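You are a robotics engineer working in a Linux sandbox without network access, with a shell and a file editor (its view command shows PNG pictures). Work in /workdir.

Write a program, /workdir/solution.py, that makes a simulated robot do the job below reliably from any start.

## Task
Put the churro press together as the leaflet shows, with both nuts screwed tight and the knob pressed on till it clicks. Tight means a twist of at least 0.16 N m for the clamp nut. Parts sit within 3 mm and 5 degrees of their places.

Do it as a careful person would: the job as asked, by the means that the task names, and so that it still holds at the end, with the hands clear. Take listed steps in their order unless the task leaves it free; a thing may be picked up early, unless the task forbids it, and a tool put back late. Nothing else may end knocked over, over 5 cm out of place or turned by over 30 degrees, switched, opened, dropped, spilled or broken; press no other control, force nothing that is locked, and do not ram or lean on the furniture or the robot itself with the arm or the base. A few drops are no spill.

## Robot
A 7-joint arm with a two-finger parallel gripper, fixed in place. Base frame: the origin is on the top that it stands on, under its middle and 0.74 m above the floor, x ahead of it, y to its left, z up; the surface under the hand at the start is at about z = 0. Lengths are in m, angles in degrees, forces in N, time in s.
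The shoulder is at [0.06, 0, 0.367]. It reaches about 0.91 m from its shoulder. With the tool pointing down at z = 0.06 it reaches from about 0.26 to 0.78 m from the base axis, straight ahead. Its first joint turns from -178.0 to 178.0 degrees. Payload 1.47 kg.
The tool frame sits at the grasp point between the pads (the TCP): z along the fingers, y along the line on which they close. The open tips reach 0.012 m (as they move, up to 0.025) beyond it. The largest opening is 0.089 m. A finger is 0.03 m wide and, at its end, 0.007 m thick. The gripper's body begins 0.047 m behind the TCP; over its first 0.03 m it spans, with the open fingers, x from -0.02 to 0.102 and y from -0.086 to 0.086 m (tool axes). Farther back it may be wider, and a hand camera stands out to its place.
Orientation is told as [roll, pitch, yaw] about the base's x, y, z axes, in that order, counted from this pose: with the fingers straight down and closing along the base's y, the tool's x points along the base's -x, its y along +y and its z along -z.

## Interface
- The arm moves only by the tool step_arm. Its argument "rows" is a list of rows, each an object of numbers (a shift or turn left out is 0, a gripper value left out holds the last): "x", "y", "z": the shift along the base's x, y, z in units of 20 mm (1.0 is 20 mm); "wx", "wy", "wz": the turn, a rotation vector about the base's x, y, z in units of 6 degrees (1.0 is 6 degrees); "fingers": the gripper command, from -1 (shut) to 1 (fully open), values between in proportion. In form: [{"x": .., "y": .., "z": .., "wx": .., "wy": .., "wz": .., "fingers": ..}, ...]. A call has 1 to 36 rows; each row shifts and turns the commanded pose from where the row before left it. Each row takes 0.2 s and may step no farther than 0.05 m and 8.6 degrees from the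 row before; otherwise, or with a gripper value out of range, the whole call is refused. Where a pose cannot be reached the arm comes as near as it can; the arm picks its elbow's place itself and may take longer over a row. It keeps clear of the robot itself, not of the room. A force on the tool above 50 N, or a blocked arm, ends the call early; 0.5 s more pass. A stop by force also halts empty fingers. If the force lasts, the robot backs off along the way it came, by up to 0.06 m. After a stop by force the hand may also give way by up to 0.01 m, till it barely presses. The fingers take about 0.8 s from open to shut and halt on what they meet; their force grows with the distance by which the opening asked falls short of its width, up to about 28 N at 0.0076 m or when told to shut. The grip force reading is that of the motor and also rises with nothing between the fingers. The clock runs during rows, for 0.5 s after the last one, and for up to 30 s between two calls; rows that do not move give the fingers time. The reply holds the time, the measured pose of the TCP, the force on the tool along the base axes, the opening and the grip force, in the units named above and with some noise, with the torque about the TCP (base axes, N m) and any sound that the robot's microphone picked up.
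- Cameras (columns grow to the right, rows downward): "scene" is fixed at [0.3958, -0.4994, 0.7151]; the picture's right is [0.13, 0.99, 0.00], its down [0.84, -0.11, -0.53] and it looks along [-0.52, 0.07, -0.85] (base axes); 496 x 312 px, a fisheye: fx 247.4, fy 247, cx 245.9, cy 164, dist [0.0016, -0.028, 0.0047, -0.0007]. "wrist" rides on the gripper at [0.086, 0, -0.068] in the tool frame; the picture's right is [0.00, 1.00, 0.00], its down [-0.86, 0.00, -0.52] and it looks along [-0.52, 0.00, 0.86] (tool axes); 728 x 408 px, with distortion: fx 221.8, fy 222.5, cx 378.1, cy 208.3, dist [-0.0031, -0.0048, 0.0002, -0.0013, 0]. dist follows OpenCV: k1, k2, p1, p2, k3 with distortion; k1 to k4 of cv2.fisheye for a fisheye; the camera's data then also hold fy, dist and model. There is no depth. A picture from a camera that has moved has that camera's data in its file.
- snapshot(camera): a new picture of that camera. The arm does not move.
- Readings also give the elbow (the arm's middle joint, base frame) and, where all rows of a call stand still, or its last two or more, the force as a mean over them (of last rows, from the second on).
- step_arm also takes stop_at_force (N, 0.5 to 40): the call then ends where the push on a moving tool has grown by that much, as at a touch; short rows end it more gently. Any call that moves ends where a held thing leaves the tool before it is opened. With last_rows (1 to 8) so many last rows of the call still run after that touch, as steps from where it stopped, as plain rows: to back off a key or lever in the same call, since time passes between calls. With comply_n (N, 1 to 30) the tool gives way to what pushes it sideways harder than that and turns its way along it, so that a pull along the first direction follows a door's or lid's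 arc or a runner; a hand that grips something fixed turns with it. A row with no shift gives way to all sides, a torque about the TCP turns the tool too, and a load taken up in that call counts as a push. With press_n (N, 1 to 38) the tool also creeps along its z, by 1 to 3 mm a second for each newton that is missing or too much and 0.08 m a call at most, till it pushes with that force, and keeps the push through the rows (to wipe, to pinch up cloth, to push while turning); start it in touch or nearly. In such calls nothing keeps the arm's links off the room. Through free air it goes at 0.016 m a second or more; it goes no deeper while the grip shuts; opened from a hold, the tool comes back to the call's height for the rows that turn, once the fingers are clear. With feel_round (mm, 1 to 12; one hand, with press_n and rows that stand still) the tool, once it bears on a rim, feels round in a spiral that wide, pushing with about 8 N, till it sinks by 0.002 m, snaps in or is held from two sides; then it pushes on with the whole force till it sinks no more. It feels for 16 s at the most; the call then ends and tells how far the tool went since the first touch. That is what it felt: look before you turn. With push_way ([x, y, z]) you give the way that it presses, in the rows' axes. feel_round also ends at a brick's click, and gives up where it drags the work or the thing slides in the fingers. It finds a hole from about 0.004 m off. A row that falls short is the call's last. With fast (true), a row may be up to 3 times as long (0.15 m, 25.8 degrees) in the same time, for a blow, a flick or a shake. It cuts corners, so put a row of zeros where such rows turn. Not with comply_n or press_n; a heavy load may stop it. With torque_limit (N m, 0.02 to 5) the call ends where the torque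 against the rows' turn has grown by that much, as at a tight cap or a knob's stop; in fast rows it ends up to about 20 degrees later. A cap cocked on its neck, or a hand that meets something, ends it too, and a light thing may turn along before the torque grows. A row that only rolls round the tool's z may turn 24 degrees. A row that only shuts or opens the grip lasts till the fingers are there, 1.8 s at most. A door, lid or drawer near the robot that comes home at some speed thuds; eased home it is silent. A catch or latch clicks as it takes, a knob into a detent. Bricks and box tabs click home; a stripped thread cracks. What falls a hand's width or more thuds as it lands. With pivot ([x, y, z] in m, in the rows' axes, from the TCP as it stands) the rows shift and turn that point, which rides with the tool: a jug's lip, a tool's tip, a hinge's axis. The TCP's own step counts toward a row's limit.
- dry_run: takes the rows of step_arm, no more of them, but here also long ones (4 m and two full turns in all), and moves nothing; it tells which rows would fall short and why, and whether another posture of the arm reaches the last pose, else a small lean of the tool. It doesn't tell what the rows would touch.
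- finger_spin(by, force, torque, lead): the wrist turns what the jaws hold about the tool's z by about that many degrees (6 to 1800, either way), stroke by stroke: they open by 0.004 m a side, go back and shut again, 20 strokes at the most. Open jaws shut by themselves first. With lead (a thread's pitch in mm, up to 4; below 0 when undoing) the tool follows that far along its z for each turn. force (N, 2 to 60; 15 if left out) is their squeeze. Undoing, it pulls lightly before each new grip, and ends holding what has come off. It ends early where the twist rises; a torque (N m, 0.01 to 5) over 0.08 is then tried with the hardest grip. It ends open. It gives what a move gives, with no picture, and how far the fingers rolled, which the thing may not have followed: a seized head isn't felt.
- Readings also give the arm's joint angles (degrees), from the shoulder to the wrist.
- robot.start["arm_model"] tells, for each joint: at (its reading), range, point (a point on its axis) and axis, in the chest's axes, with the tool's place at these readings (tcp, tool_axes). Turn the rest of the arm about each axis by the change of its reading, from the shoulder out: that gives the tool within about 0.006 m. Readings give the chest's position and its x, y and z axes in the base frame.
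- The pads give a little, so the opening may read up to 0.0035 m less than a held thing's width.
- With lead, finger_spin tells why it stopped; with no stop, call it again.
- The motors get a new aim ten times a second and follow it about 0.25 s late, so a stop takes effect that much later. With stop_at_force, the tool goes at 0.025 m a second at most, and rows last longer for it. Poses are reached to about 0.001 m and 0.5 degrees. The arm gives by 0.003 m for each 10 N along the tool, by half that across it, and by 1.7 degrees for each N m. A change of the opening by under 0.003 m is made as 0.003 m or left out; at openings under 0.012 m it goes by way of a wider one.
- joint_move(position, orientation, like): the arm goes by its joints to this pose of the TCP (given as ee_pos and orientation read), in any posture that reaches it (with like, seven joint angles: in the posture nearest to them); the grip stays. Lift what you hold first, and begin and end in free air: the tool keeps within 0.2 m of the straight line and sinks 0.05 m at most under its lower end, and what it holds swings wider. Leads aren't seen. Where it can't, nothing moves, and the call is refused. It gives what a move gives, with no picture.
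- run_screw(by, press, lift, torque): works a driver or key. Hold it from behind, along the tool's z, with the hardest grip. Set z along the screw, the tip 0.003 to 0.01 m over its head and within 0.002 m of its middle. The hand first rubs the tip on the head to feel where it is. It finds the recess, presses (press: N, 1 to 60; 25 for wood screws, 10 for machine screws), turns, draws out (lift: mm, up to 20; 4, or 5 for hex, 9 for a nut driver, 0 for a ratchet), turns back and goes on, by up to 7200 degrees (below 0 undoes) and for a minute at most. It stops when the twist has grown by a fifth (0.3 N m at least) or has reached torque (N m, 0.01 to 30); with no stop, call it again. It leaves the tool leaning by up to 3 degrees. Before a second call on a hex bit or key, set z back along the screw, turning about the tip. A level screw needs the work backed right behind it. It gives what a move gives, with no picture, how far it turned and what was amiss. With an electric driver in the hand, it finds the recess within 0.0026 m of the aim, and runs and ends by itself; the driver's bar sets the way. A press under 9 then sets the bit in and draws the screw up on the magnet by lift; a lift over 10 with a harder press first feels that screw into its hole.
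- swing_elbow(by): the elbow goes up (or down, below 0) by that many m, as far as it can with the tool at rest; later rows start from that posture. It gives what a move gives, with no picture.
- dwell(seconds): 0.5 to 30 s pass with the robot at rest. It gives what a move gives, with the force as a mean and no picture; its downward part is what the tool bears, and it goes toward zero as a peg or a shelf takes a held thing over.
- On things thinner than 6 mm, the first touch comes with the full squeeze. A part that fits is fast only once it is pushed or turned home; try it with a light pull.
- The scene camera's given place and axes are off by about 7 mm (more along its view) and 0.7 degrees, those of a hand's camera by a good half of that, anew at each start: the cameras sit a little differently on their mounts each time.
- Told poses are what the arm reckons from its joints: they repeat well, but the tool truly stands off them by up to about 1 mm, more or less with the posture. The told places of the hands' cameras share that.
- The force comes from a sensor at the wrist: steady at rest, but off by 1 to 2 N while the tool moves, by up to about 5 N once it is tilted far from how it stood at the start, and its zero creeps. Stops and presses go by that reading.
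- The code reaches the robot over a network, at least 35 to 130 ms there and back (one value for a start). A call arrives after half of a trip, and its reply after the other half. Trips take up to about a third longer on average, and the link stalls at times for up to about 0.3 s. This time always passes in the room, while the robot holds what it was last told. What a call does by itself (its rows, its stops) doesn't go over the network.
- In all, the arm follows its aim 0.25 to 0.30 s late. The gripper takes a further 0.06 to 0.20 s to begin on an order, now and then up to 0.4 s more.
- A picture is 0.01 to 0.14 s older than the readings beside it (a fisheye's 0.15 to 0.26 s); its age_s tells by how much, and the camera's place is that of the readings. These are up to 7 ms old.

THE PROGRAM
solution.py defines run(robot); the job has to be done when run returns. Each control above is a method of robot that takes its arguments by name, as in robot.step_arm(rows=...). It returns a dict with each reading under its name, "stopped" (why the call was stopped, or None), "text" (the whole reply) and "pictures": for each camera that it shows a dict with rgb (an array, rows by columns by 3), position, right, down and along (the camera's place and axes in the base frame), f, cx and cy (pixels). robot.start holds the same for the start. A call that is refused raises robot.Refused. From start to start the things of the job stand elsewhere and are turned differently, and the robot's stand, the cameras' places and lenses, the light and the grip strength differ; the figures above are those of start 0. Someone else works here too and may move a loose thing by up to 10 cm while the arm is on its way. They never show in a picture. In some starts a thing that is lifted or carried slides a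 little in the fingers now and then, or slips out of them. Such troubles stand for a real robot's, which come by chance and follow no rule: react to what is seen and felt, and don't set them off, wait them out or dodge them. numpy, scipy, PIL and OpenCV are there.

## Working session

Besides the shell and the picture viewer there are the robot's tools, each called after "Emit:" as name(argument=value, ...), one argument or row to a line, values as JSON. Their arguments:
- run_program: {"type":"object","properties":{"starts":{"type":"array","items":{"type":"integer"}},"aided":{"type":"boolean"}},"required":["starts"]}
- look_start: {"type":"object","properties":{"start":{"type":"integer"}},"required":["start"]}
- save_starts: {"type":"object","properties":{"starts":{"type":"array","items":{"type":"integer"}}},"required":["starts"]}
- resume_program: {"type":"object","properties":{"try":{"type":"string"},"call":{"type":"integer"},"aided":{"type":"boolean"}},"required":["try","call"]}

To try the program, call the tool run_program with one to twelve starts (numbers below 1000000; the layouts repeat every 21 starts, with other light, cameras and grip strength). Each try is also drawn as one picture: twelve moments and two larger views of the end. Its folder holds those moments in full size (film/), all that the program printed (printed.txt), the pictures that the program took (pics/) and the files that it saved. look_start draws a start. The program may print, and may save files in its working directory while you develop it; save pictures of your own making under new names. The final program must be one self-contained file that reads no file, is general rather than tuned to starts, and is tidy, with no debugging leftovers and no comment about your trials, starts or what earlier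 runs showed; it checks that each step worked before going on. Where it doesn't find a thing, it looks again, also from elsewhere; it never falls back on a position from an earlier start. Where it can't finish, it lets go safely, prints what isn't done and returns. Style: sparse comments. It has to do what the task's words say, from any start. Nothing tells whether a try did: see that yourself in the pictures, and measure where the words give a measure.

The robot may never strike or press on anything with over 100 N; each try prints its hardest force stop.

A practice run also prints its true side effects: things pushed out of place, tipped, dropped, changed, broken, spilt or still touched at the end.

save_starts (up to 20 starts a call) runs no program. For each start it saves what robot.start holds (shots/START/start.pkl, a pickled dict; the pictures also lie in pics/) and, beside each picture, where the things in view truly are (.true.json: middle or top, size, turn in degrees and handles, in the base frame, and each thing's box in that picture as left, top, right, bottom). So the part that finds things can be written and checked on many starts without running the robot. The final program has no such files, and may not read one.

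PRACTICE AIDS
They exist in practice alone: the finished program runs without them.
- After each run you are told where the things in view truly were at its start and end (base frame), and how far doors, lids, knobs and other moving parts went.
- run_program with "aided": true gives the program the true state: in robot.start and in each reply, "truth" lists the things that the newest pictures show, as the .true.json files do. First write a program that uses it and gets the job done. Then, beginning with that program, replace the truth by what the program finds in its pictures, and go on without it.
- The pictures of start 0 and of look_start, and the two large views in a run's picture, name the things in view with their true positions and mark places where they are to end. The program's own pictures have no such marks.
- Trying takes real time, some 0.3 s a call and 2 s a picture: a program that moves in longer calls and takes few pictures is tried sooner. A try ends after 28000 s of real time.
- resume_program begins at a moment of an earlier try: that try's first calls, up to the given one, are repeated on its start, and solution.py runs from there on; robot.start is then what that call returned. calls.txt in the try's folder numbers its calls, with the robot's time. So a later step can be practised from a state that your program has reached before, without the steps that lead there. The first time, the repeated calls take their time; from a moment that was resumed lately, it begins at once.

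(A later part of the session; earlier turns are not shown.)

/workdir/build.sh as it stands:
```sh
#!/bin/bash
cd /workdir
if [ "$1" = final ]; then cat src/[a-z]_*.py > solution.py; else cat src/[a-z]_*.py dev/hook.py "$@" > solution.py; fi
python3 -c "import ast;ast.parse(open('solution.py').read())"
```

```bash
cd /workdir && cat src/g_hand.py
```

```text
# ---------------------------------------------------------------- fetching parts

SURVEY = [(-80, 0.33, 0), (-62, 0.38, 33), (-22, 0.38, 33), (0, 0.33, 0), (22, 0.38, 33), (62, 0.38, 33), (80, 0.33, 0)]
HIGH = 0.42
EVERYTHING = ['stand'] + LOOSE[:-2] + ['rest'] + LOOSE[-2:]
SEAT_SPREAD = [0.003, 0.003, 0.004, 0.007, 0.007, 0.007]


class Lost(Failed):
    """A part is nowhere to be seen."""


class Fetcher:
    """Finds parts, takes them and keeps track of how they sit in the fingers."""

    def __init__(self, robot):
        self.arm, self.table = Arm(robot), Table()
        self.camera = Camera(inverse(self.arm.pose) @ told_pose(robot.start['pictures']['wrist']))
        self.name = self.grip = self.held = self.held_view = None

    @property
    def stand(self):
        return self.table.things['stand']

    def look(self):
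        return View(self.arm.robot.snapshot(camera='wrist')['pictures']['wrist'], self.arm.opening, self.camera)

    def cross(self, poses):
        for batch in stages(poses):
            if not self.arm.follow(batch, still=batch[-1] is poses[-1]):
                if self.arm.bumped:
                    raise Failed('the arm met something on its way')
                self.arm.straighten()
                reached = np.argmin([np.linalg.norm(pose - self.arm.aim) for pose in batch])
                if not self.arm.follow(batch[reached:], still=1):
                    raise Failed('the arm did not get where it should')
            self.arm.straighten()

    def way_to(self, pose, lowest=0.0):
        """The poses across to above the pose, with a load as low as may be, and those down to it; or None."""
        arm, obstacles = self.arm, self.table.obstacles()
        load = placed(self.held, shape(self.name).spheres) if arm.holding else None
        legs = way(arm.aim, pose, arm.opening, obstacles, load, lowest)
        if legs is None:
            return None
        up, across, down = legs
        low = arm.holding and across and not lowest and kept_low(arm.aim, across, arm.opening, obstacles, load)
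        return low if low and arm.can_follow(low, arm.opening) else up + across, down

    def descend(self, poses):
        if not self.arm.follow(poses, still=1, stop_at_force=6):
            raise Failed('the arm met something on its way down')

    def go(self, pose, lowest=0.0):
        legs = self.way_to(pose, lowest)
        if legs is None:
            raise Failed('the arm has no clear way')
        self.cross(legs[0])
        self.descend(legs[1])

    def rise(self):
        """Takes the empty hand up above the work, points it down, opens it and brings the elbow up."""
        arm = self.arm
        arm.aim = arm.pose
        arm.lift(np.clip(HIGH - arm.aim[2, 3], 0, 0.05), 0.012)
        azimuth, radius, height, _, _, roll = to_polar(arm.aim)
        top = within_reach([azimuth, max(radius, 0.33), max(height, HIGH), 0, 0, roll])
        if not arm.follow(sum(route(arm.aim, top, HIGH), [])) and not arm.bumped:
            arm.repose(top)
        arm.grip(FULL_OPEN)
        arm.straighten()

    def survey(self, turn=0):
        views = []
        for azimuth, radius, lean in SURVEY[::1 if to_polar(self.arm.aim)[0] < 0 else -1]:
            pose = from_polar(np.radians(azimuth + turn), radius, HIGH, np.radians(lean), 0, np.radians(3 * turn))
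            self.cross(sum(route(self.arm.aim, pose, HIGH, 0.38), []))
            views.append(self.look())
        return views

    def get_bearings(self):
        arm = self.arm
        arm.grip(FULL_OPEN)
        arm.lift(max(0.0, HIGH - arm.aim[2, 3]), 0.04)
        arm.repose(from_polar(to_polar(arm.aim)[0], 0.35, HIGH))
        views = self.survey()
        self.camera.balance(views)
        self.table.find_room(views)
        if self.table.find(views, ['stand']):
            views += self.survey(turn=14)
            if self.table.find(views, ['stand']):
                raise Failed('the stand is not to be seen')
        self.table.find(views, EVERYTHING)
        views += self.views_of_stand()
        self.measure_stand(views, SEAT_SPREAD)
        self.table.find(views, EVERYTHING[1:])

    def views_of_stand(self):
        hands = [self.stand @ flat(0, 0, turn, 0.31) @ frame([0], DOWN) for turn in np.radians([50, 130, 230, 310])]
        hands = [hand for hand in hands if room(hand, self.arm.opening, self.table.obstacles()) > 0]
        views = []
        for hand in sorted(hands, key=lambda hand: to_polar(hand)[5]):
            self.go(hand)
            views.append(self.look())
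        return views

    def measure_stand(self, views, seat_spread=None):
        if not views:
            return
        edges = shape('stand').edges
        pose, _ = fit(views, edges[edges[:, 2] == BASE_TOP], self.stand, [0.01, 0.01, 0, 0, 0, 0.05],
                      reaches=(9, 6, 4), seat_spread=seat_spread)
        pose, _ = fit(views, edges, pose, [0.01, 0.01, 0.002, 0, 0, 0.05], reaches=(5, 3, 2, 1.5), seat_spread=seat_spread)
        self.table.things['stand'] = flat(*pose[:2, 3], heading(pose))

    def follow_stand(self):
        before, fitted = self.stand, self.table.fitted
        self.rise()
        self.arm.brushed = False
        self.measure_stand(self.views_of_stand())
        for name in fitted:
            fitted[name] = self.stand @ inverse(before) @ fitted[name]

    def search(self, name):
        self.rise()
        for turn in (14, -14, 0):
            views = self.survey(turn)
            self.table.refresh(views)
            if self.table.find_again(views, name):
                return True
        return False

    def approach(self, hand, opening):
        """The poses up, across and down to just short of the hand pose; None if the arm cannot get there."""
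        legs = way(self.arm.aim, backed(hand), opening, self.table.obstacles(), lowest=0.27)
        return legs if legs and self.arm.can_follow(sum(legs, []) + [hand], opening) else None

    def choose_grasp(self, name, missed):
        """The best grasp that the arm can reach; after a second miss, one unlike those that have missed."""
        pose = self.table.things[name]
        askew = upright(pose) and self.table.on_stand(name, pose)
        choices = [] if askew else grasps(name, pose, self.table.obstacles(but=name))
        choices.sort(key=lambda grasp: sum(np.linalg.norm(grasp.hand - hand) < 0.5 for hand in missed[1:]))
        for grasp in choices[:16]:
            if legs := self.approach(grasp.hand, grasp.grip.width + grasp.grip.spare):
                return grasp, legs
        return None

    def drag(self, name):
        """Pulls a part that cannot be taken where it lies into the open, with the shut fingertips pressed on it."""
        arm, table, pose = self.arm, self.table, self.table.things[name]
        shift = way_into_open(name, pose, table)
        for hand in pressings(name, pose, shift, table.obstacles(but=name))[:16]:
            if legs := self.approach(hand, 0):
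                break
        else:
            raise Failed(f'there is no room to take the {name}')
        self.cross(legs[0] + legs[1])
        arm.grip(0)
        table.doubt(name)
        self.descend(legs[2] + [backed(hand, 0.035)])
        if not arm.move(backed(hand, -0.02), 0.003, stop_at_force=3):
            arm.move(shifted(arm.aim, shift), 0.005, press_n=5, push_way=[0, 0, -1])
            table.things[name] = shifted(pose, shift - UP * apply(pose, shape(name).points)[:, 2].min())
        else:
            del table.things[name]
        arm.move(backed(arm.aim), 0.015)
        self.rise()

    def hover_over(self, name, missed):
        """Brings the open fingers over the part; gives the grasp, or None if it does not lie as expected."""
        arm, table = self.arm, self.table
        if name not in table.things and not self.search(name):
            raise Lost(f'the {name} is not to be seen')
        if arm.drift > 12:
            self.rise()
        planned_at, choice = table.things[name], self.choose_grasp(name, missed)
        if choice is None:
            return self.drag(name)
        grasp, (up, across, down) = choice
        opening = grasp.grip.width + grasp.grip.spare
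        self.cross(up + across)
        views = [self.look()]
        table.refresh(views)
        if gap(table.things[name], planned_at) > 0.015 or room(backed(grasp.hand), opening, table.obstacles()) < -0.01:
            return None
        arm.grip(opening)
        self.descend(down)
        views.append(self.look())
        pose = table.locate(views, name)
        if pose is not None:
            table.things[name] = pose
            hand = pose @ inverse(planned_at) @ grasp.hand
            alike = (abs(tilt_of(pose) - tilt_of(planned_at)) < 0.1 and abs(pose - planned_at)[2, 3] < ON_STAND / 2
                     and abs(wrap(yaw_of(pose) - yaw_of(planned_at))) < 0.5)
            if alike and room(hand, opening, table.obstacles(but=name)) > -0.008:
                return grasp._replace(hand=hand)
        arm.follow(down[::-1] + (up + across)[-1:])
        if pose is None:
            missed.append(grasp.hand)
            table.doubt(name)
            arm.grip(FULL_OPEN)
            table.find_again([views[-1], self.look()], name, planned_at[:2, 3], 0.25)
        return None

    def close_on(self, name, grasp):
        arm, grip = self.arm, grasp.grip
        arm.move(backed(grasp.hand, 0.045))
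        arm.aim = arm.pose
        there = arm.move(grasp.hand, 0.004, still=1, stop_at_force=4)
        if there or not grasp.direct and (arm.aim - grasp.hand)[2, 3] < 0.003 and arm.lift(0.0007):
            arm.grip(grip.width - (0.004 if name == 'ring' else 0.012))
            view = self.look()
            pose = self.table.gripped(view, name, grasp) if abs(arm.opening - grip.width) < 0.004 else None
            if pose is not None:
                self.name, self.grip, self.held, self.held_view = name, grip, inverse(view.hand) @ pose, view
                del self.table.things[name]
                arm.holding = True
                self.lift_clear()
                return True
            if arm.opening < grip.width:
                self.table.doubt(name)
            arm.grip(grip.width + grip.spare)
        arm.move(backed(grasp.hand))
        return False

    def lift_clear(self):
        arm, load = self.arm, placed(self.held, shape(self.name).spheres)
        low = raised(arm.aim, 0.022)
        shift = way_out(low, arm.opening, load, self.table)
        poses = [low, shifted(low, shift), raised(shifted(low, shift), 0.023)]
        arm.follow([pose for a, b in zip([arm.aim] + poses, poses) for pose in between(a, b, 0.012)])

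    def check_held(self):
        """Measures anew how the part sits in the fingers; True if it has slid."""
        view, edges = self.look(), shape(self.name).edges
        before = self.held_view.hand @ self.held
        if unmoved(self.held_view, view, edges, before):
            return False
        bias = inverse(fit_held(self.held_view, edges, before, STRAIGHT)[0]) @ before
        expected = view.hand @ self.held @ inverse(bias)
        pose, share = slid_to(view, edges, expected)
        held = inverse(view.hand) @ pose @ bias
        slid = share > 0.3 and abs(apply(held, edges[:, :3]) - apply(self.held, edges[:, :3])).max() > 0.001
        if slid:
            self.held, self.held_view = held, view
        return slid

    def let_go(self):
        self.arm.holding = False
        self.arm.grip(self.grip.width + self.grip.spare)

    def spot_for_held(self, lowest):
        arm, opening = self.arm, self.grip.width + self.grip.spare
        for _, setting in settings(self.name, arm.aim @ self.held, arm.aim, self.grip.width)[:9:2]:
            for hand in islice(resting_places(self.name, self.held, setting, arm.aim, opening, self.table), 8):
                legs = self.way_to(raised(hand, 0.025), lowest)
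                if legs and arm.can_follow(sum(legs, []) + [hand], arm.opening):
                    return hand, legs
        raise Failed(f'there is no room to put the {self.name} down')

    def set_down(self, lowest=0.0):
        """Puts the held part down at a free spot, as nearly upright as the hand can bring it."""
        arm, part = self.arm, shape(self.name)
        hand, (across, down) = self.spot_for_held(lowest)
        self.cross(across)
        if arm.follow(down, stop_at_force=4) and arm.move(raised(hand, 0.006), 0.003, stop_at_force=2):
            arm.move(raised(hand, -0.003), 0.0007, stop_at_force=1.5)
        pose = arm.pose @ self.held
        tilt = min(part.tilts, key=lambda tilt: abs(tilt - tilt_of(pose)))
        yaw = yaw_of(pose) if upright(pose) else np.arctan2(pose[1, 2], pose[0, 2])
        self.table.things[self.name] = part.resting(part.middle(pose), yaw, tilt)
        self.let_go()
        arm.rest()
        arm.move(backed(arm.aim), 0.015)

    def take(self, name):
        missed = []
        for _ in range(12):
            if self.arm.brushed:
                self.follow_stand()
            grasp = self.hover_over(name, missed)
            if grasp is None:
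                continue
            if not self.close_on(name, grasp):
                missed.append(grasp.hand)
            elif grasp.direct and not self.arm.brushed:
                return
            else:
                self.set_down()
        raise Failed(f'the {name} could not be taken')
```

```bash
cd /workdir && cat src/h_job.py; cat dev/hook.py
```

```text
# ---------------------------------------------------------------- putting the press together

Step = namedtuple('Step', 'name entry seat into')  # heights of the part's foot, and what it goes into or onto
STEPS = [Step('pan', 0.02, 0.0155, 'stand'), Step('plate', 0.245, 0.0755, 'stand'),
         Step('holder', 0.0875, 0.073, 'plate'), Step('nozzle', 0.089, 0.063, 'holder'),
         Step('ring', 0.117, 0.1, 'holder'), Step('barrel', 0.117, 0.108, 'holder'),
         Step('plunger', 0.218, 0.108, 'barrel'), Step('bar', 0.26, 0.218, 'plunger'),
         Step('first nut', 0.245, 0.232, 'stand'), Step('second nut', 0.245, 0.232, 'stand'),
         Step('collar', 0.26, 0.232, 'plunger'), Step('knob', 0.26, 0.248, 'plunger')]
NUT_POSTS = {'first nut': -POST, 'second nut': POST}
DROPPED_IN = ('nozzle', 'ring')  # the fingers have no room in the holder
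HOLDER_RIM, THREAD_START, KNOB_CATCH = 0.117, 0.2405, 0.25
ON_PIN = {'first nut': THREAD_START, 'second nut': THREAD_START, 'knob': KNOB_CATCH}
NUT_TORQUE, THREAD_PITCH, THREAD_TURN, SPIN = 0.25, 1.5, 1950, 600
TAPS = [np.zeros(2)] + [reach * np.array([np.cos(angle), np.sin(angle)]) for reach, angles in
                        ((0.0016, (0, 180, 60, 240, 120, 300)), (0.003, (0, 180, 45, 225, 135, 315, 90, 270)))
                        for angle in np.radians(angles)]


class Job(Fetcher):
    def place_of(self, step):
        """Where the part belongs, by the stand."""
        return self.stand @ frame([NUT_POSTS.get(step.name, 0), 0, step.seat])

    def aim_of(self, step):
        """Where the part has to enter: by what it goes into, a little towards its place."""
        place = self.place_of(step)
        if step.into != 'stand':
            into = self.table.fitted[step.into][:2, 3]
            place[:2, 3] = into + capped((place[:2, 3] - into) / 2, 0.0006)
        return place

    def turn_for(self, step):
        """How to turn the held part at its place so that the hand has the most room."""
        place, choices = self.place_of(step), []
        obstacles = self.table.wall + all_columns(self.table.things)
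        for turn in np.radians(np.arange(0, 360, 180 if shape(step.name).long else 5)):
            hand = place @ flat(0, 0, turn) @ inverse(self.held)
            margin = min(room(raised(hand, up), self.grip.width + self.grip.spare, obstacles)
                         for up in np.arange(0, 0.28 - step.seat, 0.02))
            if margin > -0.01:
                choices.append((discomfort(hand, margin, roll=-75 * (step.name in NUT_POSTS)), turn))
        if not choices:
            raise Failed(f'there is no room to put the {step.name} in')
        return min(choices)[1]

    def foot(self):
        return (self.arm.pose @ self.held)[2, 3]

    def hand_at(self, place, foot):
        return frame([*place[:2, 3], foot], place[:3, :3]) @ inverse(self.held)

    def lower(self, place, entry, goal):
        """Lowers the held part at the place, slowly at the entry and the goal, till it meets something."""
        heights = [self.foot()]
        while heights[-1] > goal - 0.003:
            ahead = min(h for h in heights[-1] - np.array([entry, goal]) if h > -0.004)
            heights.append(heights[-1] - np.clip(ahead - 0.002, 0.0008, 0.004))
        self.arm.follow([self.hand_at(place, z) for z in heights[1:]], stop_at_force=2.5)

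    def has_slid(self):
        hidden = self.name == 'plunger' and self.foot() < 0.215
        return not hidden and self.check_held()

    def feel_round(self):
        self.arm.call('step_arm', rows=[{}] * 2, press_n=3, feel_round=3)
        self.arm.aim = self.arm.pose

    def insert(self, place, entry, goal):
        """Brings the part down to the goal height; where it stands on a rim, tries round about."""
        deep_enough = goal + (0.02 if self.name == 'plunger' else min(0.0025, (entry - goal) / 2))
        aim, taps = place, iter(TAPS[1:])
        for attempt in range(len(TAPS) - 1):
            self.lower(aim, entry, goal)
            slid = self.has_slid()
            if self.foot() < deep_enough:
                return
            if not slid and (self.foot() < entry - 0.0025 or attempt % 6 == 4):
                self.feel_round()
                self.has_slid()
            if self.foot() < entry - 0.0025:
                aim = frame((self.arm.pose @ self.held)[:2, 3], place[:3, :3])
            elif not slid:
                aim = shifted(place, self.arm.aim[:3, :2] @ next(taps))
            self.arm.move(raised(self.arm.aim, 0.003), still=1)
            if self.name in NUT_POSTS and self.arm.reading['ft_force'][2] < -4:  # the thread holds it
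                return
            self.arm.move(self.hand_at(aim, self.foot()))
        raise Failed(f'the {self.name} does not go in')

    def put_in(self, step):
        arm, name, turn = self.arm, step.name, flat(0, 0, self.turn_for(step))
        place = self.aim_of(step) @ turn
        self.go(self.hand_at(place, step.entry + 0.025))
        self.check_held()
        arm.move(self.hand_at(place, step.entry + 0.012), 0.004)
        arm.aim = arm.pose
        if name in DROPPED_IN:
            self.lower(place, 1, HOLDER_RIM - apply(inverse(self.held), UP * tip_reach(arm.opening))[2])
        elif name == 'bar':
            self.insert(place, step.entry, POST_TOP + 0.008)
            self.insert(self.place_of(step) @ turn, POST_TOP, step.seat)
        else:
            self.insert(place, step.entry, ON_PIN.get(name, step.seat))
        self.finish(step)

    def finish(self, step):
        if step.name in NUT_POSTS:
            return self.screw_down(step)
        if step.name == 'knob':
            self.press_on()
        self.arm.lift(0.0005)
        if step.name != 'knob':  # eased to the middle, so that the play of the parts does not add up
            off = (self.place_of(step) - self.arm.pose @ self.held)[:2, 3]
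            reach = 0.0005 if step.name in DROPPED_IN else 0.002
            self.arm.move(shifted(self.arm.aim, capped(off, reach)), 0.0006, stop_at_force=2.5)
        self.let_go()

    def is_down(self, step):
        """Whether the nut is seen nearer its seat than the start of the thread."""
        heights = [raised(self.aim_of(step), up) for up in np.arange(-0.002, 0.014, 0.0005)]
        return best_placed(self.look(), shape(step.name).edges, heights)[2, 3] < (step.seat + THREAD_START) / 2

    def spin(self, by, **options):
        """Turns the nut by strokes and lets go of it; gives how far the fingers rolled."""
        self.arm.call('finger_spin', by=by, lead=THREAD_PITCH * np.sign(by), **options)
        self.arm.aim = self.arm.pose
        return abs(self.arm.reading['fingers rolled']) * np.sign(by)

    def screw_down(self, step):
        """Turns the nut till the twist has risen twice running, with the hand set straight in between."""
        arm, turned, stalls = self.arm, 0, 0
        arm.holding = False
        top, travel = arm.pose[:3, 3], max(self.foot() - step.seat, 0.0)
        for _ in range(12):
            rolled = self.spin(SPIN, force=15, torque=NUT_TORQUE)
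            turned += rolled
            stalls = stalls + 1 if 'rose to the torque' in arm.reading['text'] else 0
            cramped = not stalls and rolled < 0.9 * SPIN
            if stalls == 2:
                if turned > THREAD_TURN or self.is_down(step):
                    return
                turned, stalls = max(turned + self.spin(-SPIN, force=25), 0), 0
            self.let_go()
            hand = frame(top - UP * min(turned / 360 * THREAD_PITCH / 1000, travel), about_z(heading(arm.aim)) @ DOWN)
            if cramped:
                self.rise()
                hand = frame(hand[:3, 3], from_polar(*to_polar(hand)[:3])[:3, :3])
                self.go(raised(hand, 0.03))
                self.let_go()
            arm.move(hand, 0.004, stop_at_force=6)
        raise Failed(f'the {step.name} does not screw down')

    def press_on(self):
        touching = self.arm.pose
        for force in (16, 24, 34):
            self.arm.call('step_arm', rows=[{}] * 10, press_n=force)
            self.arm.aim = self.arm.pose
            if self.arm.clicked:
                return
        self.arm.move(touching, 0.002)
        raise Failed('the knob does not click')

    def verify(self, step, view):
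        """Whether the part sits at its place; notes exactly where."""
        part, place, fitted = shape(step.name), self.aim_of(step), self.table.fitted
        edges = ROD_END if step.name == 'plunger' else part.edges
        pose, share = fit([view], edges, best_placed(view, edges, around(place, 0.003)),
                          [0.0015, 0.0015, 0.0005, 0, 0, 0.03 * part.long])
        off = min(gap(pose, place), gap(pose, self.place_of(step)))
        if share < 0.3 or off > 0.004 or step.name == 'plunger' and contrast(view, edges, pose) < 5:
            return False
        fitted[step.name] = pose
        if step.name in ('bar', 'collar'):
            guess = best_placed(view, ROD_END, around(frame([*pose[:2, 3], fitted['plunger'][2, 3]]), 0.0016))
            rod, share = fit([view], ROD_END, guess, [0.001, 0.001, 0, 0, 0, 0])
            fitted['plunger'][:2, 3] = (rod if share > 0.5 else pose)[:2, 3]
        return True

    def sits(self, step):
        """Draws back and looks whether the part sits at its place, if need be from a second side."""
        arm = self.arm
        arm.lift(0.02, 0.007)
        arm.grip(max(arm.opening, 0.06))
        rise = step.seat + 0.06 - self.foot()
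        arm.move(raised(arm.aim, rise), 0.02, **({} if rise > 0 else {'stop_at_force': 3}))
        if self.verify(step, self.look()):
            return True
        arm.lift(max(0.0, 0.275 - arm.aim[2, 3]))
        arm.move(arm.aim @ flat(0, 0, -np.sign(arm.reading['joint angles'][6]) * 0.8), still=1)
        return self.verify(step, self.look())

    def regrip(self, step):
        """Closes the fingers anew where a nut or the knob sits on its pin; True if it is there."""
        arm = self.arm
        place = flat(*self.aim_of(step)[:2, 3], heading(arm.aim), (ON_PIN[step.name] + step.seat) / 2)
        hand = place @ hand_for(self.grip._replace(facing=0))
        self.let_go()
        arm.move(raised(hand, max(arm.aim[2, 3] - hand[2, 3], 0.003)), 0.004)
        if arm.move(hand, 0.004, still=1, stop_at_force=4):
            arm.grip(self.grip.width - 0.012)
            if abs(arm.opening - self.grip.width) < 0.004:
                self.held, arm.holding = inverse(hand) @ place, True
                return True
            self.let_go()
        return False

    def put_away(self):
        """Draws the held part up from the press and puts it on the table, or else leaves it where it sticks."""
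        arm = self.arm
        arm.aim = arm.pose
        clear = raised(arm.aim, max(0.0, 0.272 - self.foot()))
        if gap(arm.aim, self.stand) > 0.1 or arm.move(clear, 0.005, stop_at_force=6):
            self.set_down(lowest=0.3)
        else:
            self.let_go()

    def mend(self, step):
        """Gets over a slip or a setback; True if the part then sits at its place."""
        arm = self.arm
        arm.rest(1)
        if arm.holding:
            self.put_away()
        if step.name in self.table.things:
            self.follow_stand()
            return False
        if self.name != step.name or gap(arm.pose @ self.held, self.place_of(step)) > 0.01:
            return False
        if step.name in ON_PIN:
            if not self.regrip(step):
                return False
            self.finish(step)
        return self.sits(step)

    def fit_part(self, step):
        trouble = None
        for _ in range(7):
            try:
                if trouble and self.mend(step):
                    return
                self.take(step.name)
                self.put_in(step)
                if self.sits(step):
                    return
                if not self.search(step.name):
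                    print(f'The {step.name} was felt to go in and lies nowhere else, but is not seen at its place.')
                    self.table.fitted[step.name] = self.aim_of(step)
                    return
                trouble = Failed(f'the {step.name} does not stay at its place')
            except Lost:
                raise
            except Failed as failure:
                trouble = failure
        raise trouble

    def leave(self):
        """Ends with the hand empty and clear of the work."""
        with suppress(Failed):
            if self.arm.holding:
                self.put_away()
        with suppress(Failed):
            if self.arm.holding:
                self.arm.move(raised(self.arm.aim, -self.foot()), 0.004, stop_at_force=2.5)
                self.let_go()
        with suppress(Failed):
            self.rise()


def run(robot):
    job, steps = Job(robot), list(STEPS)
    try:
        job.get_bearings()
        while steps:
            job.fit_part(steps[0])
            del steps[0]
        print('The churro press is put together.')
    except Failed as failure:
        print(f'Stopped: {failure}. Not fitted: {", ".join(step.name for step in steps)}.')
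    job.leave()

# ---- dev hooks
import pickle, time, traceback, functools
np.set_printoptions(precision=4, suppress=True, linewidth=200)
STD = ('clock','ee_pos','orientation','ft_force','moment','opening','finger_force','joint angles','elbow','chest position','chest axes',"joints allow a turn about the tool's z of",'mean force')
LOG = open('log.txt', 'w')
def log(*a):
    print(*a, file=LOG); LOG.flush()
def short(x):
    if isinstance(x, np.ndarray) and x.shape == (4, 4):
        return '<%.1f %.1f %.1f h%.1f t%.1f>' % (*(x[:3, 3] * 1e3), np.degrees(yaw_of(x)), np.degrees(tilt_of(x)))
    if isinstance(x, Step): return x.name
    if isinstance(x, (tuple, list)): return ('(' + ' '.join(short(y) for y in x[:8]) + ')')[:110]
    if isinstance(x, float): return '%.4g' % x
    if isinstance(x, View): return 'v%d' % x.n
    return str(x)[:60]
class Spy:
    n = 0
    def __init__(s, r):
        s.r = r; s.start = r.start; s.Refused = r.Refused; s.calls = 0; s.last = r.start
    def __getattr__(s, name):
        def f(**k):
            try:
                out = getattr(s.r, name)(**k)
            except s.r.Refused as e:
                log('   REFUSED', name, str(e)[:300]); raise
            s.calls += 1
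            if name == 'snapshot':
                d = dict(out['pictures'][k['camera']]); d['state'] = {a: b for a, b in s.last.items() if a not in ('pictures', 'arm_model')}; d['truth'] = out.get('truth')
                j = JOB[0]; d['job'] = dict(seat=j.camera.seat, grip=j.grip and tuple(j.grip), error=j.camera.error, cast=j.camera.cast, table=dict(j.table.__dict__), name=j.name, held=j.held, holding=j.arm.holding)
                pickle.dump(d, open(f'v{Spy.n:03d}.pkl', 'wb')); log(f'   #{s.calls} picture v{Spy.n:03d}'); Spy.n += 1
            elif name == 'dry_run':
                log(f'   #{s.calls} dry', out['text'][:160].replace('\n', ' '))
            else:
                s.last = l = out
                extra = [x.replace('the force on the tool changed by as much as was asked; the commanded pose now', 'FORCE').replace('stopped in row', 'stop')[:400] for x in l['text'].split('\n') if x.split(':')[0] not in STD]
                opts = {a: (len(b) if a == 'rows' else b) for a, b in k.items() if a not in ('position', 'orientation', 'like')}
                log(f'   #{s.calls}', name[:5], *opts.values(), 't', l['clock'], l['ee_pos'], l['orientation'], 'F', l['ft_force'], 'M', l['moment'], 'op', l['opening'], l['finger_force'], 'J', [round(j) for j in l['joint angles']], extra or '')
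            return out
        return f
JOB = []
def spy_on(cls, names, after=None):
    for n in names.split():
        if not hasattr(cls, n): continue
        def w(old, n):
            @functools.wraps(old)
            def f(self, *a, **k):
                log('>', n, *map(short, a))
                try: r = old(self, *a, **k)
                except Failed as e:
                    log('!', n, type(e).__name__, e); raise
                log('<', n, short(r), *([short(after(self))] if after else [])); return r
            return f
        setattr(cls, n, w(getattr(cls, n), n))
spy_on(Job, 'survey search hover_over set_down take turn_for put_in screw_down press_on verify fit_part mend regrip is_down drag follow_stand put_away leave feel_round spot_for_held')
spy_on(Job, 'close_on check_held', lambda j: j.held)
spy_on(Job, 'lower', lambda j: j.arm.pose @ j.held)
spy_on(Job, 'get_bearings', lambda j: (j.stand, j.camera.error))
spy_on(Table, 'locate')
_vi = View.__init__
def _v(self, *a): _vi(self, *a); self.n = Spy.n - 1
View.__init__ = _v
_fit = fit
def fit(views, edges, pose, *a, **k):
    r = _fit(views, edges, pose, *a, **k)
    if len(views) == 1: log('  fit', short(r[0]), 'inhand', short(inverse(views[0].hand) @ r[0]), '%.2f' % r[1])
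    return r
_way = way
def way(start, end, opening, obstacles, load=None, lowest=0.0):
    r = _way(start, end, opening, obstacles, load, lowest)
    m = r and min([crossing_room(p, opening, obstacles, load) for p in r[1]] + [1])
    if r is None or m < 0.02: log('  WAY', m and round(m, 4), short(start), short(end))
    return r
_ji = Job.__init__
def _j(self, r): _ji(self, r); JOB.append(self)
Job.__init__ = _j
_run = run
def run(robot):
    try: _run(Spy(robot))
    except Exception:
        log(traceback.format_exc()); print(traceback.format_exc().split('\n')[-2])
```

```bash
cd /workdir && ./build.sh && cat L S && ls runs | tail -15
```

```text
#!/bin/bash
# L run 'from-pattern' lines width
sed -n "/$2/,\$p" /workdir/runs/$1/log.txt | grep -v ' dry every' | sed -E 's/ J \[[^]]*\]//; s/FORCE lies on the row.s line, as far along as the tool got/FORCE/; s/; the commanded pose is now the measured one//; s/ \(\([^)]*\) [^)]*\)//' | cut -c1-${4:-200} | head -${3:-40}
#!/bin/bash
# S run-glob : troubles per run
for d in /workdir/runs/$1; do echo "== $(basename $d) $(grep -c '> fit_part' $d/log.txt) parts; $(tail -1 $d/printed.txt | cut -c1-150)"
awk '/> fit_part/{p=$3 $4} /left the tool/{print "  LOST",p,$1,$0~/thud/?"thud":"", substr($0,index($0,"["),28)} /< check_held True/{s=s" slid:"p} /< locate None/{s=s" nolocate:"p} /< hover_over None/{s=s" rehover:"p} /< close_on False/{s=s" noclose:"p} /> set_down/{s=s" aside:"p} /> feel_round/{s=s" feel:"p} /> search/{s=s" search:"p} END{print "  "s}' $d/log.txt; done
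032_start54
032_start55
032_start56
032_start57
032_start58
032_start59
038_start100
038_start119
038_start121
038_start124
038_start146
038_start157
038_start174
038_start48
038_start57
```

Emit:
run_program(
  starts=[121,124,157,47,38,200,201,202],
  aided=true,
)

```text
start 121: the program ran to its end; ended at 1305 s after 621 calls; force stops 0; side effects: none; picture: runs/039_start121/film.png
truly, at the start (base frame, m): press stand middle [0.321, -0.305, 0.122], turned -156.0 degrees; drip pan middle [0.318, -0.129, 0.009], turned 144.0 degrees; bridge plate middle [0.188, -0.041, 0.006], turned -111.0 degrees; nozzle holder middle [0.31, 0.077, 0.022], turned -169.0 degrees; star nozzle middle [0.323, -0.022, 0.019], turned -20.0 degrees; seal ring middle [0.399, 0.093, 0.004], turned -40.0 degrees; dough barrel middle [0.513, -0.357, 0.055], turned -176.0 degrees; dough plunger middle [0.501, -0.568, 0.076], turned 59.0 degrees; guide bar middle [0.042, -0.342, 0.007], turned 33.0 degrees; stop collar middle [0.445, -0.457, 0.006], turned 112.0 degrees; clamp nut middle [0.245, 0.209, 0.008], turned -94.0 degrees; clamp nut middle [0.347, -0.483, 0.008], turned 61.0 degrees; palm knob middle [0.279, -0.474, 0.017], turned 105.0 degrees
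truly, at the end (base frame, m): press stand middle [0.321, -0.305, 0.122], turned -156.0 degrees; drip pan middle [0.32, -0.304, 0.024], turned -156.0 degrees; bridge plate middle [0.32, -0.305, 0.081], turned 24.0 degrees; nozzle holder middle [0.319, -0.305, 0.095], turned 139.0 degrees; dough barrel middle [0.319, -0.304, 0.163], turned -178.0 degrees; dough plunger middle [0.319, -0.305, 0.184], turned 58.0 degrees; guide bar middle [0.32, -0.305, 0.225], turned -156.0 degrees; stop collar middle [0.319, -0.305, 0.238], turned 110.0 degrees; clamp nut middle [0.393, -0.274, 0.24], turned -113.0 degrees; clamp nut middle [0.25, -0.336, 0.24], turned 111.0 degrees; palm knob middle [0.319, -0.305, 0.265], turned 118.0 degrees
The churro press is put together.

start 124: the program ran to its end; ended at 1278 s after 545 calls; force stops 0; side effects: none; picture: runs/039_start124/film.png
truly, at the start (base frame, m): press stand middle [0.341, -0.35, 0.122], turned -151.0 degrees; drip pan middle [0.334, -0.13, 0.009], turned -77.0 degrees; bridge plate middle [0.181, -0.105, 0.006], turned -97.0 degrees; nozzle holder middle [0.39, 0.127, 0.022], turned 176.0 degrees; star nozzle middle [0.431, -0.176, 0.023], turned -56.0 degrees; seal ring middle [0.437, -0.082, 0.004], turned -146.0 degrees; dough barrel middle [0.31, -0.508, 0.055], turned 101.0 degrees; dough plunger middle [0.148, -0.485, 0.076], turned 53.0 degrees; guide bar middle [0.133, -0.654, 0.007], turned 10.0 degrees; stop collar middle [0.373, -0.753, 0.006], turned 163.0 degrees; clamp nut middle [0.357, -0.007, 0.008], turned 3.0 degrees; clamp nut middle [0.46, -0.712, 0.008], turned 163.0 degrees; palm knob middle [0.232, -0.55, 0.017], turned -152.0 degrees; nozzle rest middle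 [0.431, -0.176, 0.016], turned 124.0 degrees; churro press leaflet middle [0.593, -0.089, 0.133], turned -91.0 degrees
truly, at the end (base frame, m): press stand middle [0.341, -0.349, 0.122], turned -151.0 degrees; drip pan middle [0.342, -0.347, 0.024], turned 29.0 degrees; bridge plate middle [0.341, -0.348, 0.081], turned -151.0 degrees; nozzle holder middle [0.341, -0.348, 0.095], turned 130.0 degrees; dough barrel middle [0.341, -0.347, 0.163], turned 130.0 degrees; dough plunger middle [0.341, -0.348, 0.184], turned 82.0 degrees; guide bar middle [0.34, -0.349, 0.225], turned -151.0 degrees; clamp nut middle [0.273, -0.387, 0.24], turned 158.0 degrees; clamp nut middle [0.409, -0.312, 0.24], turned -16.0 degrees; palm knob middle [0.341, -0.348, 0.265], turned -129.0 degrees; nozzle rest middle [0.431, -0.176, 0.016], turned 124.0 degrees
The churro press is put together.

start 157: the program ran to its end; ended at 1142 s after 511 calls; force stops 0; side effects: none; picture: runs/039_start157/film.png
truly, at the start (base frame, m): press stand middle [0.291, -0.044, 0.122], turned -84.0 degrees; drip pan middle [0.396, 0.307, 0.009], turned -168.0 degrees; bridge plate middle [0.176, 0.216, 0.006], turned -77.0 degrees; nozzle holder middle [0.462, 0.411, 0.022], turned -164.0 degrees; star nozzle middle [0.43, 0.014, 0.019], turned -77.0 degrees; seal ring middle [0.341, 0.202, 0.004], turned 173.0 degrees; dough barrel middle [0.442, -0.123, 0.055], turned -171.0 degrees; dough plunger middle [0.212, -0.212, 0.076], turned 113.0 degrees; guide bar middle [0.236, -0.447, 0.007], turned -105.0 degrees; stop collar middle [0.503, -0.152, 0.006], turned -94.0 degrees; clamp nut middle [0.264, 0.205, 0.008], turned -18.0 degrees; clamp nut middle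 [0.278, -0.217, 0.008], turned 119.0 degrees; palm knob middle [0.357, -0.251, 0.017], turned -136.0 degrees; churro press leaflet middle [0.598, 0.148, 0.133], turned -90.0 degrees; nozzle rest middle [0.405, 0.14, 0.016], turned 90.0 degrees
truly, at the end (base frame, m): press stand middle [0.291, -0.044, 0.122], turned -84.0 degrees; drip pan middle [0.29, -0.045, 0.024], turned 96.0 degrees; bridge plate middle [0.29, -0.044, 0.081], turned -84.0 degrees; nozzle holder middle [0.291, -0.045, 0.095], turned 152.0 degrees; dough barrel middle [0.29, -0.045, 0.163], turned -166.0 degrees; guide bar middle [0.291, -0.045, 0.225], turned -84.0 degrees; stop collar middle [0.29, -0.045, 0.238], turned -82.0 degrees; clamp nut middle [0.299, -0.121, 0.24], turned -17.0 degrees; clamp nut middle [0.283, 0.034, 0.24], turned 135.0 degrees; palm knob middle [0.29, -0.045, 0.265], turned -105.0 degrees; churro press leaflet middle [0.598, 0.148, 0.133], turned -90.0 degrees
The churro press is put together.

start 47: the program ran to its end; ended at 1274 s after 558 calls; force stops 0; side effects: none; picture: runs/039_start47/film.png
truly, at the start (base frame, m): press stand middle [0.305, -0.16, 0.122], turned -90.0 degrees; drip pan middle [0.287, 0.026, 0.009], turned 108.0 degrees; bridge plate middle [0.182, 0.129, 0.006], turned -104.0 degrees; nozzle holder middle [0.397, 0.125, 0.022], turned 163.0 degrees; star nozzle middle [0.45, -0.258, 0.019], turned -144.0 degrees; seal ring middle [0.409, 0.24, 0.004], turned 159.0 degrees; dough barrel middle [0.219, -0.339, 0.055], turned 172.0 degrees; dough plunger middle [0.52, -0.371, 0.076], turned 138.0 degrees; guide bar middle [0.199, -0.519, 0.007], turned 137.0 degrees; stop collar middle [0.326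, -0.506, 0.006], turned -151.0 degrees; clamp nut middle [0.341, 0.223, 0.008], turned -86.0 degrees; clamp nut middle [0.416, -0.118, 0.008], turned -149.0 degrees; palm knob middle [0.415, -0.034, 0.017], turned -75.0 degrees
truly, at the end (base frame, m): press stand middle [0.305, -0.16, 0.122], turned -90.0 degrees; drip pan middle [0.304, -0.162, 0.024], turned -90.0 degrees; bridge plate middle [0.304, -0.161, 0.081], turned -90.0 degrees; nozzle holder middle [0.305, -0.161, 0.095], turned 92.0 degrees; dough barrel middle [0.304, -0.16, 0.163], turned -159.0 degrees; guide bar middle [0.304, -0.161, 0.225], turned 90.0 degrees; stop collar middle [0.305, -0.161, 0.238], turned -121.0 degrees; clamp nut middle [0.304, -0.238, 0.24], turned -95.0 degrees; clamp nut middle [0.305, -0.082, 0.24], turned -90.0 degrees; palm knob middle [0.305, -0.161, 0.265], turned -104.0 degrees
The churro press is put together.

start 38: the program ran to its end; ended at 1047 s after 456 calls; force stops 0; side effects: none; picture: runs/039_start38/film.png
truly, at the start (base frame, m): press stand middle [0.504, -0.14, 0.122], turned 134.0 degrees; drip pan middle [0.343, -0.034, 0.009], turned -20.0 degrees; bridge plate middle [0.31, -0.154, 0.006], turned -48.0 degrees; nozzle holder middle [0.354, 0.119, 0.022], turned -119.0 degrees; star nozzle middle [0.662, -0.043, 0.019], turned -125.0 degrees; seal ring middle [0.419, 0.173, 0.004], turned 140.0 degrees; dough barrel middle [0.634, -0.287, 0.055], turned 150.0 degrees; dough plunger middle [0.806, -0.033, 0.076], turned -1.0 degrees; guide bar middle [0.56, -0.492, 0.007], turned 112.0 degrees; stop collar middle [0.703, -0.325, 0.006], turned 92.0 degrees; clamp nut middle [0.257, 0.087, 0.008], turned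 109.0 degrees; clamp nut middle [0.567, -0.339, 0.008], turned 107.0 degrees; palm knob middle [0.585, -0.009, 0.017], turned 116.0 degrees
truly, at the end (base frame, m): press stand middle [0.504, -0.14, 0.122], turned 134.0 degrees; drip pan middle [0.504, -0.141, 0.024], turned -46.0 degrees; bridge plate middle [0.504, -0.14, 0.081], turned -46.0 degrees; nozzle holder middle [0.504, -0.139, 0.095], turned -158.0 degrees; dough barrel middle [0.504, -0.139, 0.163], turned 159.0 degrees; guide bar middle [0.504, -0.14, 0.225], turned 134.0 degrees; stop collar middle [0.504, -0.139, 0.238], turned 100.0 degrees; clamp nut middle [0.45, -0.084, 0.24], turned 132.0 degrees; clamp nut middle [0.558, -0.195, 0.24], turned -161.0 degrees; palm knob middle [0.504, -0.139, 0.265], turned 100.0 degrees
The churro press is put together.

start 200: the program ran to its end; ended at 1216 s after 555 calls; force stops 0; side effects: none; picture: runs/039_start200/film.png
truly, at the start (base frame, m): press stand middle [0.289, 0.213, 0.122], turned -81.0 degrees; drip pan middle [0.432, 0.234, 0.009], turned -2.0 degrees; bridge plate middle [0.098, 0.463, 0.006], turned -113.0 degrees; nozzle holder middle [0.306, 0.69, 0.022], turned 26.0 degrees; star nozzle middle [0.323, 0.436, 0.019], turned 97.0 degrees; seal ring middle [0.33, 0.519, 0.004], turned -126.0 degrees; dough barrel middle [0.504, 0.039, 0.055], turned 69.0 degrees; dough plunger middle [0.462, 0.145, 0.076], turned -100.0 degrees; guide bar middle [0.253, -0.129, 0.007], turned 97.0 degrees; stop collar middle [0.458, -0.034, 0.006], turned 13.0 degrees; clamp nut middle [0.446, 0.341, 0.008], turned 76.0 degrees; clamp nut middle [0.378, -0.215, 0.008], turned 120.0 degrees; palm knob middle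 [0.384, 0.048, 0.017], turned 169.0 degrees; nozzle rest middle [0.405, 0.44, 0.016], turned 90.0 degrees; churro press leaflet middle [0.592, 0.44, 0.133], turned -90.0 degrees
truly, at the end (base frame, m): press stand middle [0.288, 0.213, 0.122], turned -81.0 degrees; drip pan middle [0.288, 0.213, 0.024], turned -81.0 degrees; bridge plate middle [0.289, 0.213, 0.081], turned -81.0 degrees; nozzle holder middle [0.287, 0.213, 0.095], turned 0.0 degrees; dough barrel middle [0.287, 0.213, 0.163], turned -175.0 degrees; guide bar middle [0.288, 0.214, 0.225], turned -81.0 degrees; stop collar middle [0.288, 0.213, 0.238], turned 62.0 degrees; clamp nut middle [0.301, 0.136, 0.24], turned 40.0 degrees; clamp nut middle [0.276, 0.29, 0.24], turned -71.0 degrees; palm knob middle [0.288, 0.213, 0.265], turned -157.0 degrees
The churro press is put together.

start 201: the program ran to its end; ended at 1312 s after 583 calls; force stops 0; side effects: none; picture: runs/039_start201/film.png
truly, at the start (base frame, m): press stand middle [0.445, 0.091, 0.122], turned -141.0 degrees; drip pan middle [0.662, 0.397, 0.009], turned -11.0 degrees; bridge plate middle [0.498, 0.406, 0.006], turned -135.0 degrees; nozzle holder middle [0.779, 0.306, 0.022], turned -153.0 degrees; star nozzle middle [0.553, 0.243, 0.019], turned 87.0 degrees; seal ring middle [0.738, 0.229, 0.004], turned -55.0 degrees; dough barrel middle [0.386, -0.108, 0.055], turned 1.0 degrees; dough plunger middle [0.237, 0.163, 0.076], turned -179.0 degrees; guide bar middle [0.155, -0.144, 0.007], turned 36.0 degrees; stop collar middle [0.2, -0.233, 0.006], turned 150.0 degrees; clamp nut middle [0.57, 0.051, 0.008], turned -150.0 degrees; clamp nut middle [0.312, -0.058, 0.008], turned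 57.0 degrees; palm knob middle [0.491, -0.088, 0.017], turned -41.0 degrees; nozzle rest middle [0.668, 0.166, 0.016], turned 45.0 degrees
truly, at the end (base frame, m): press stand middle [0.445, 0.091, 0.122], turned -141.0 degrees; drip pan middle [0.445, 0.092, 0.024], turned 39.0 degrees; bridge plate middle [0.445, 0.091, 0.081], turned -141.0 degrees; nozzle holder middle [0.445, 0.092, 0.095], turned -160.0 degrees; dough barrel middle [0.445, 0.092, 0.163], turned 35.0 degrees; guide bar middle [0.445, 0.092, 0.225], turned 39.0 degrees; stop collar middle [0.445, 0.092, 0.238], turned -137.0 degrees; clamp nut middle [0.384, 0.042, 0.24], turned 4.0 degrees; clamp nut middle [0.506, 0.139, 0.24], turned 160.0 degrees; palm knob middle [0.444, 0.092, 0.265], turned -18.0 degrees
The churro press is put together.

start 202: the program ran to its end; ended at 1290 s after 546 calls; force stops 0; side effects: none; picture: runs/039_start202/film.png
truly, at the start (base frame, m): press stand middle [0.47, -0.129, 0.122], turned -33.0 degrees; drip pan middle [0.318, 0.011, 0.009], turned -41.0 degrees; bridge plate middle [0.2, -0.128, 0.006], turned 141.0 degrees; nozzle holder middle [0.295, 0.142, 0.022], turned 126.0 degrees; star nozzle middle [0.586, -0.024, 0.019], turned -123.0 degrees; seal ring middle [0.177, 0.147, 0.004], turned 92.0 degrees; dough barrel middle [0.714, -0.035, 0.055], turned -73.0 degrees; dough plunger middle [0.72, -0.239, 0.076], turned 70.0 degrees; guide bar middle [0.688, -0.371, 0.007], turned 151.0 degrees; stop collar middle [0.516, -0.339, 0.006], turned -9.0 degrees; clamp nut middle [0.46, 0.063, 0.008], turned 91.0 degrees; clamp nut middle [0.63, -0.108, 0.008], turned 135.0 degrees; palm knob middle [0.802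, -0.337, 0.017], turned 20.0 degrees; nozzle rest middle [0.4, 0.103, 0.016], turned 135.0 degrees; churro press leaflet middle [0.548, 0.222, 0.133], turned -44.0 degrees
truly, at the end (base frame, m): press stand middle [0.469, -0.129, 0.122], turned -33.0 degrees; drip pan middle [0.469, -0.127, 0.024], turned -33.0 degrees; bridge plate middle [0.468, -0.128, 0.081], turned 147.0 degrees; nozzle holder middle [0.468, -0.128, 0.095], turned 92.0 degrees; dough barrel middle [0.468, -0.128, 0.163], turned -86.0 degrees; guide bar middle [0.468, -0.129, 0.225], turned 147.0 degrees; stop collar middle [0.469, -0.129, 0.238], turned 14.0 degrees; clamp nut middle [0.534, -0.172, 0.24], turned -73.0 degrees; clamp nut middle [0.404, -0.086, 0.24], turned 36.0 degrees; palm knob middle [0.468, -0.129, 0.265], turned 67.0 degrees
The churro press is put together.
```

```bash
cd /workdir && ./S '039_*'; python3 dev/off.py '039_*'; cat dev/off.py; grep -c '> drag' runs/039_*/log.txt; ls runs/039_start121; cat runs/039_start121/printed.txt | head -20
```

```text
== 039_start121 12 parts; The churro press is put together.
  LOST ring #226 thud [0.4022, -0.1726, 0.2206] [-
  LOST ring #271  [0.4233, -0.1993, 0.067] [0.
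   slid:pan aside:plate slid:plate feel:plate search:ring search:ring aside:plunger feel:firstnut
== 039_start124 12 parts; The churro press is put together.
   aside:plate rehover:plate feel:plate slid:plunger feel:bar slid:bar aside:secondnut aside:collar
== 039_start157 12 parts; The churro press is put together.
   aside:plate slid:plunger aside:secondnut feel:secondnut
== 039_start200 12 parts; The churro press is put together.
  LOST pan #62 thud [0.3141, 0.2178, 0.154] [-0.
  LOST barrel #216  [0.4844, 0.0734, 0.1797] [0.
   slid:plate aside:holder search:barrel aside:barrel rehover:barrel aside:barrel
== 039_start201 12 parts; The churro press is put together.
  LOST holder #131  [0.6376, 0.3342, 0.0915] [-0
   feel:plate feel:plate slid:plate aside:holder search:holder aside:ring aside:bar aside:firstnut
== 039_start202 12 parts; The churro press is put together.
   aside:plate feel:plate feel:plate feel:plate feel:plate aside:ring aside:bar aside:secondnut aside:knob
== 039_start38 12 parts; The churro press is put together.
   aside:plunger slid:bar aside:collar
== 039_start47 12 parts; The churro press is put together.
   aside:plate feel:plate noclose:bar rehover:bar aside:secondnut aside:knob
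039_start121 est  0.3 pan 1.4 plat 1.0 hold 2.0 nozz 3.2 ring 2.0 barr 2.2 plun 2.0 coll 2.0 knob 2.0
039_start124 est  0.8 pan 2.2 plat 1.0 hold 1.0 nozz 1.0 ring 1.0 barr 2.0 plun 1.0 coll 1.0 knob 1.0
039_start157 est  0.2 pan 1.4 plat 1.0 hold 1.0 nozz 1.0 ring 1.0 barr 1.4 plun 1.4 coll 1.4 knob 1.4
039_start200 est  0.8 pan 0.0 plat 1.0 hold 1.0 nozz 1.0 ring 1.0 barr 1.0 plun 0.0 coll 0.0 knob 0.0
039_start201 est  1.0 pan 1.0 plat 0.0 hold 1.0 nozz 1.4 ring 1.4 barr 1.0 plun 1.4 coll 1.0 knob 1.4
039_start202 est  0.2 pan 2.0 plat 1.4 hold 1.4 nozz 1.4 ring 1.4 barr 1.4 plun 1.0 coll 0.0 knob 1.0
/039_start38 est  1.5 pan 1.0 plat 0.0 hold 1.0 nozz 0.0 ring 1.0 barr 1.0 plun 1.0 coll 1.0 knob 1.0
/039_start47 est  0.8 pan 2.2 plat 1.4 hold 1.0 nozz 2.2 ring 2.0 barr 1.0 plun 1.0 coll 1.0 knob 1.0
import sys,pickle,glob,numpy as np
for d in sorted(glob.glob('/workdir/runs/'+sys.argv[1])):
    fs=sorted(glob.glob(d+'/v*.pkl')); last={}
    for f in fs[-45:]:
        p=pickle.load(open(f,'rb'))
        for t in p['truth'] or []: last[t['name']]=np.array(t['centre'])
    if last.get('palm knob',[0,0,0])[2]<0.26: continue
    s=last['press stand']; est=p['job']['table']['things']['stand'][:2,3]
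    print(d[-12:],'est %4.1f'%(1e3*np.linalg.norm(est-s[:2])),' '.join('%s %.1f'%(n.split()[1][:4],1e3*np.linalg.norm(last[n][:2]-s[:2])) for n in ('drip pan','bridge plate','nozzle holder','star nozzle','seal ring','dough barrel','dough plunger','stop collar','palm knob') if n in last and np.linalg.norm(last[n][:2]-s[:2])<0.02))
runs/039_start121/log.txt:0
runs/039_start124/log.txt:0
runs/039_start157/log.txt:0
runs/039_start200/log.txt:0
runs/039_start201/log.txt:0
runs/039_start202/log.txt:0
runs/039_start38/log.txt:0
runs/039_start47/log.txt:0
calls.txt
film
film.png
log.txt
pics
printed.txt
solution.py
v000.pkl
v001.pkl
v002.pkl
v003.pkl
v004.pkl
v005.pkl
v006.pkl
v007.pkl
v008.pkl
v009.pkl
v010.pkl
v011.pkl
v012.pkl
v013.pkl
v014.pkl
v015.pkl
v016.pkl
v017.pkl
v018.pkl
v019.pkl
v020.pkl
v021.pkl
v022.pkl
v023.pkl
v024.pkl
v025.pkl
v026.pkl
v027.pkl
v028.pkl
v029.pkl
v030.pkl
v031.pkl
v032.pkl
v033.pkl
v034.pkl
v035.pkl
v036.pkl
v037.pkl
v038.pkl
v039.pkl
v040.pkl
v041.pkl
v042.pkl
v043.pkl
v044.pkl
v045.pkl
v046.pkl
v047.pkl
v048.pkl
v049.pkl
v050.pkl
v051.pkl
v052.pkl
v053.pkl
v054.pkl
v055.pkl
v056.pkl
v057.pkl
v058.pkl
v059.pkl
v060.pkl
v061.pkl
v062.pkl
v063.pkl
v064.pkl
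v065.pkl
v066.pkl
v067.pkl
v068.pkl
v069.pkl
v070.pkl
v071.pkl
v072.pkl
v073.pkl
v074.pkl
v075.pkl
v076.pkl
v077.pkl
v078.pkl
v079.pkl
v080.pkl
v081.pkl
v082.pkl
v083.pkl
v084.pkl
v085.pkl
v086.pkl
v087.pkl
v088.pkl
v089.pkl
v090.pkl
v091.pkl
v092.pkl
v093.pkl
v094.pkl
v095.pkl
v096.pkl
v097.pkl
v098.pkl
v099.pkl
v100.pkl
v101.pkl
v102.pkl
v103.pkl
v104.pkl
v105.pkl
v106.pkl
v107.pkl
v108.pkl
v109.pkl
v110.pkl
v111.pkl
v112.pkl
v113.pkl
v114.pkl
v115.pkl
v116.pkl
The churro press is put together.
```

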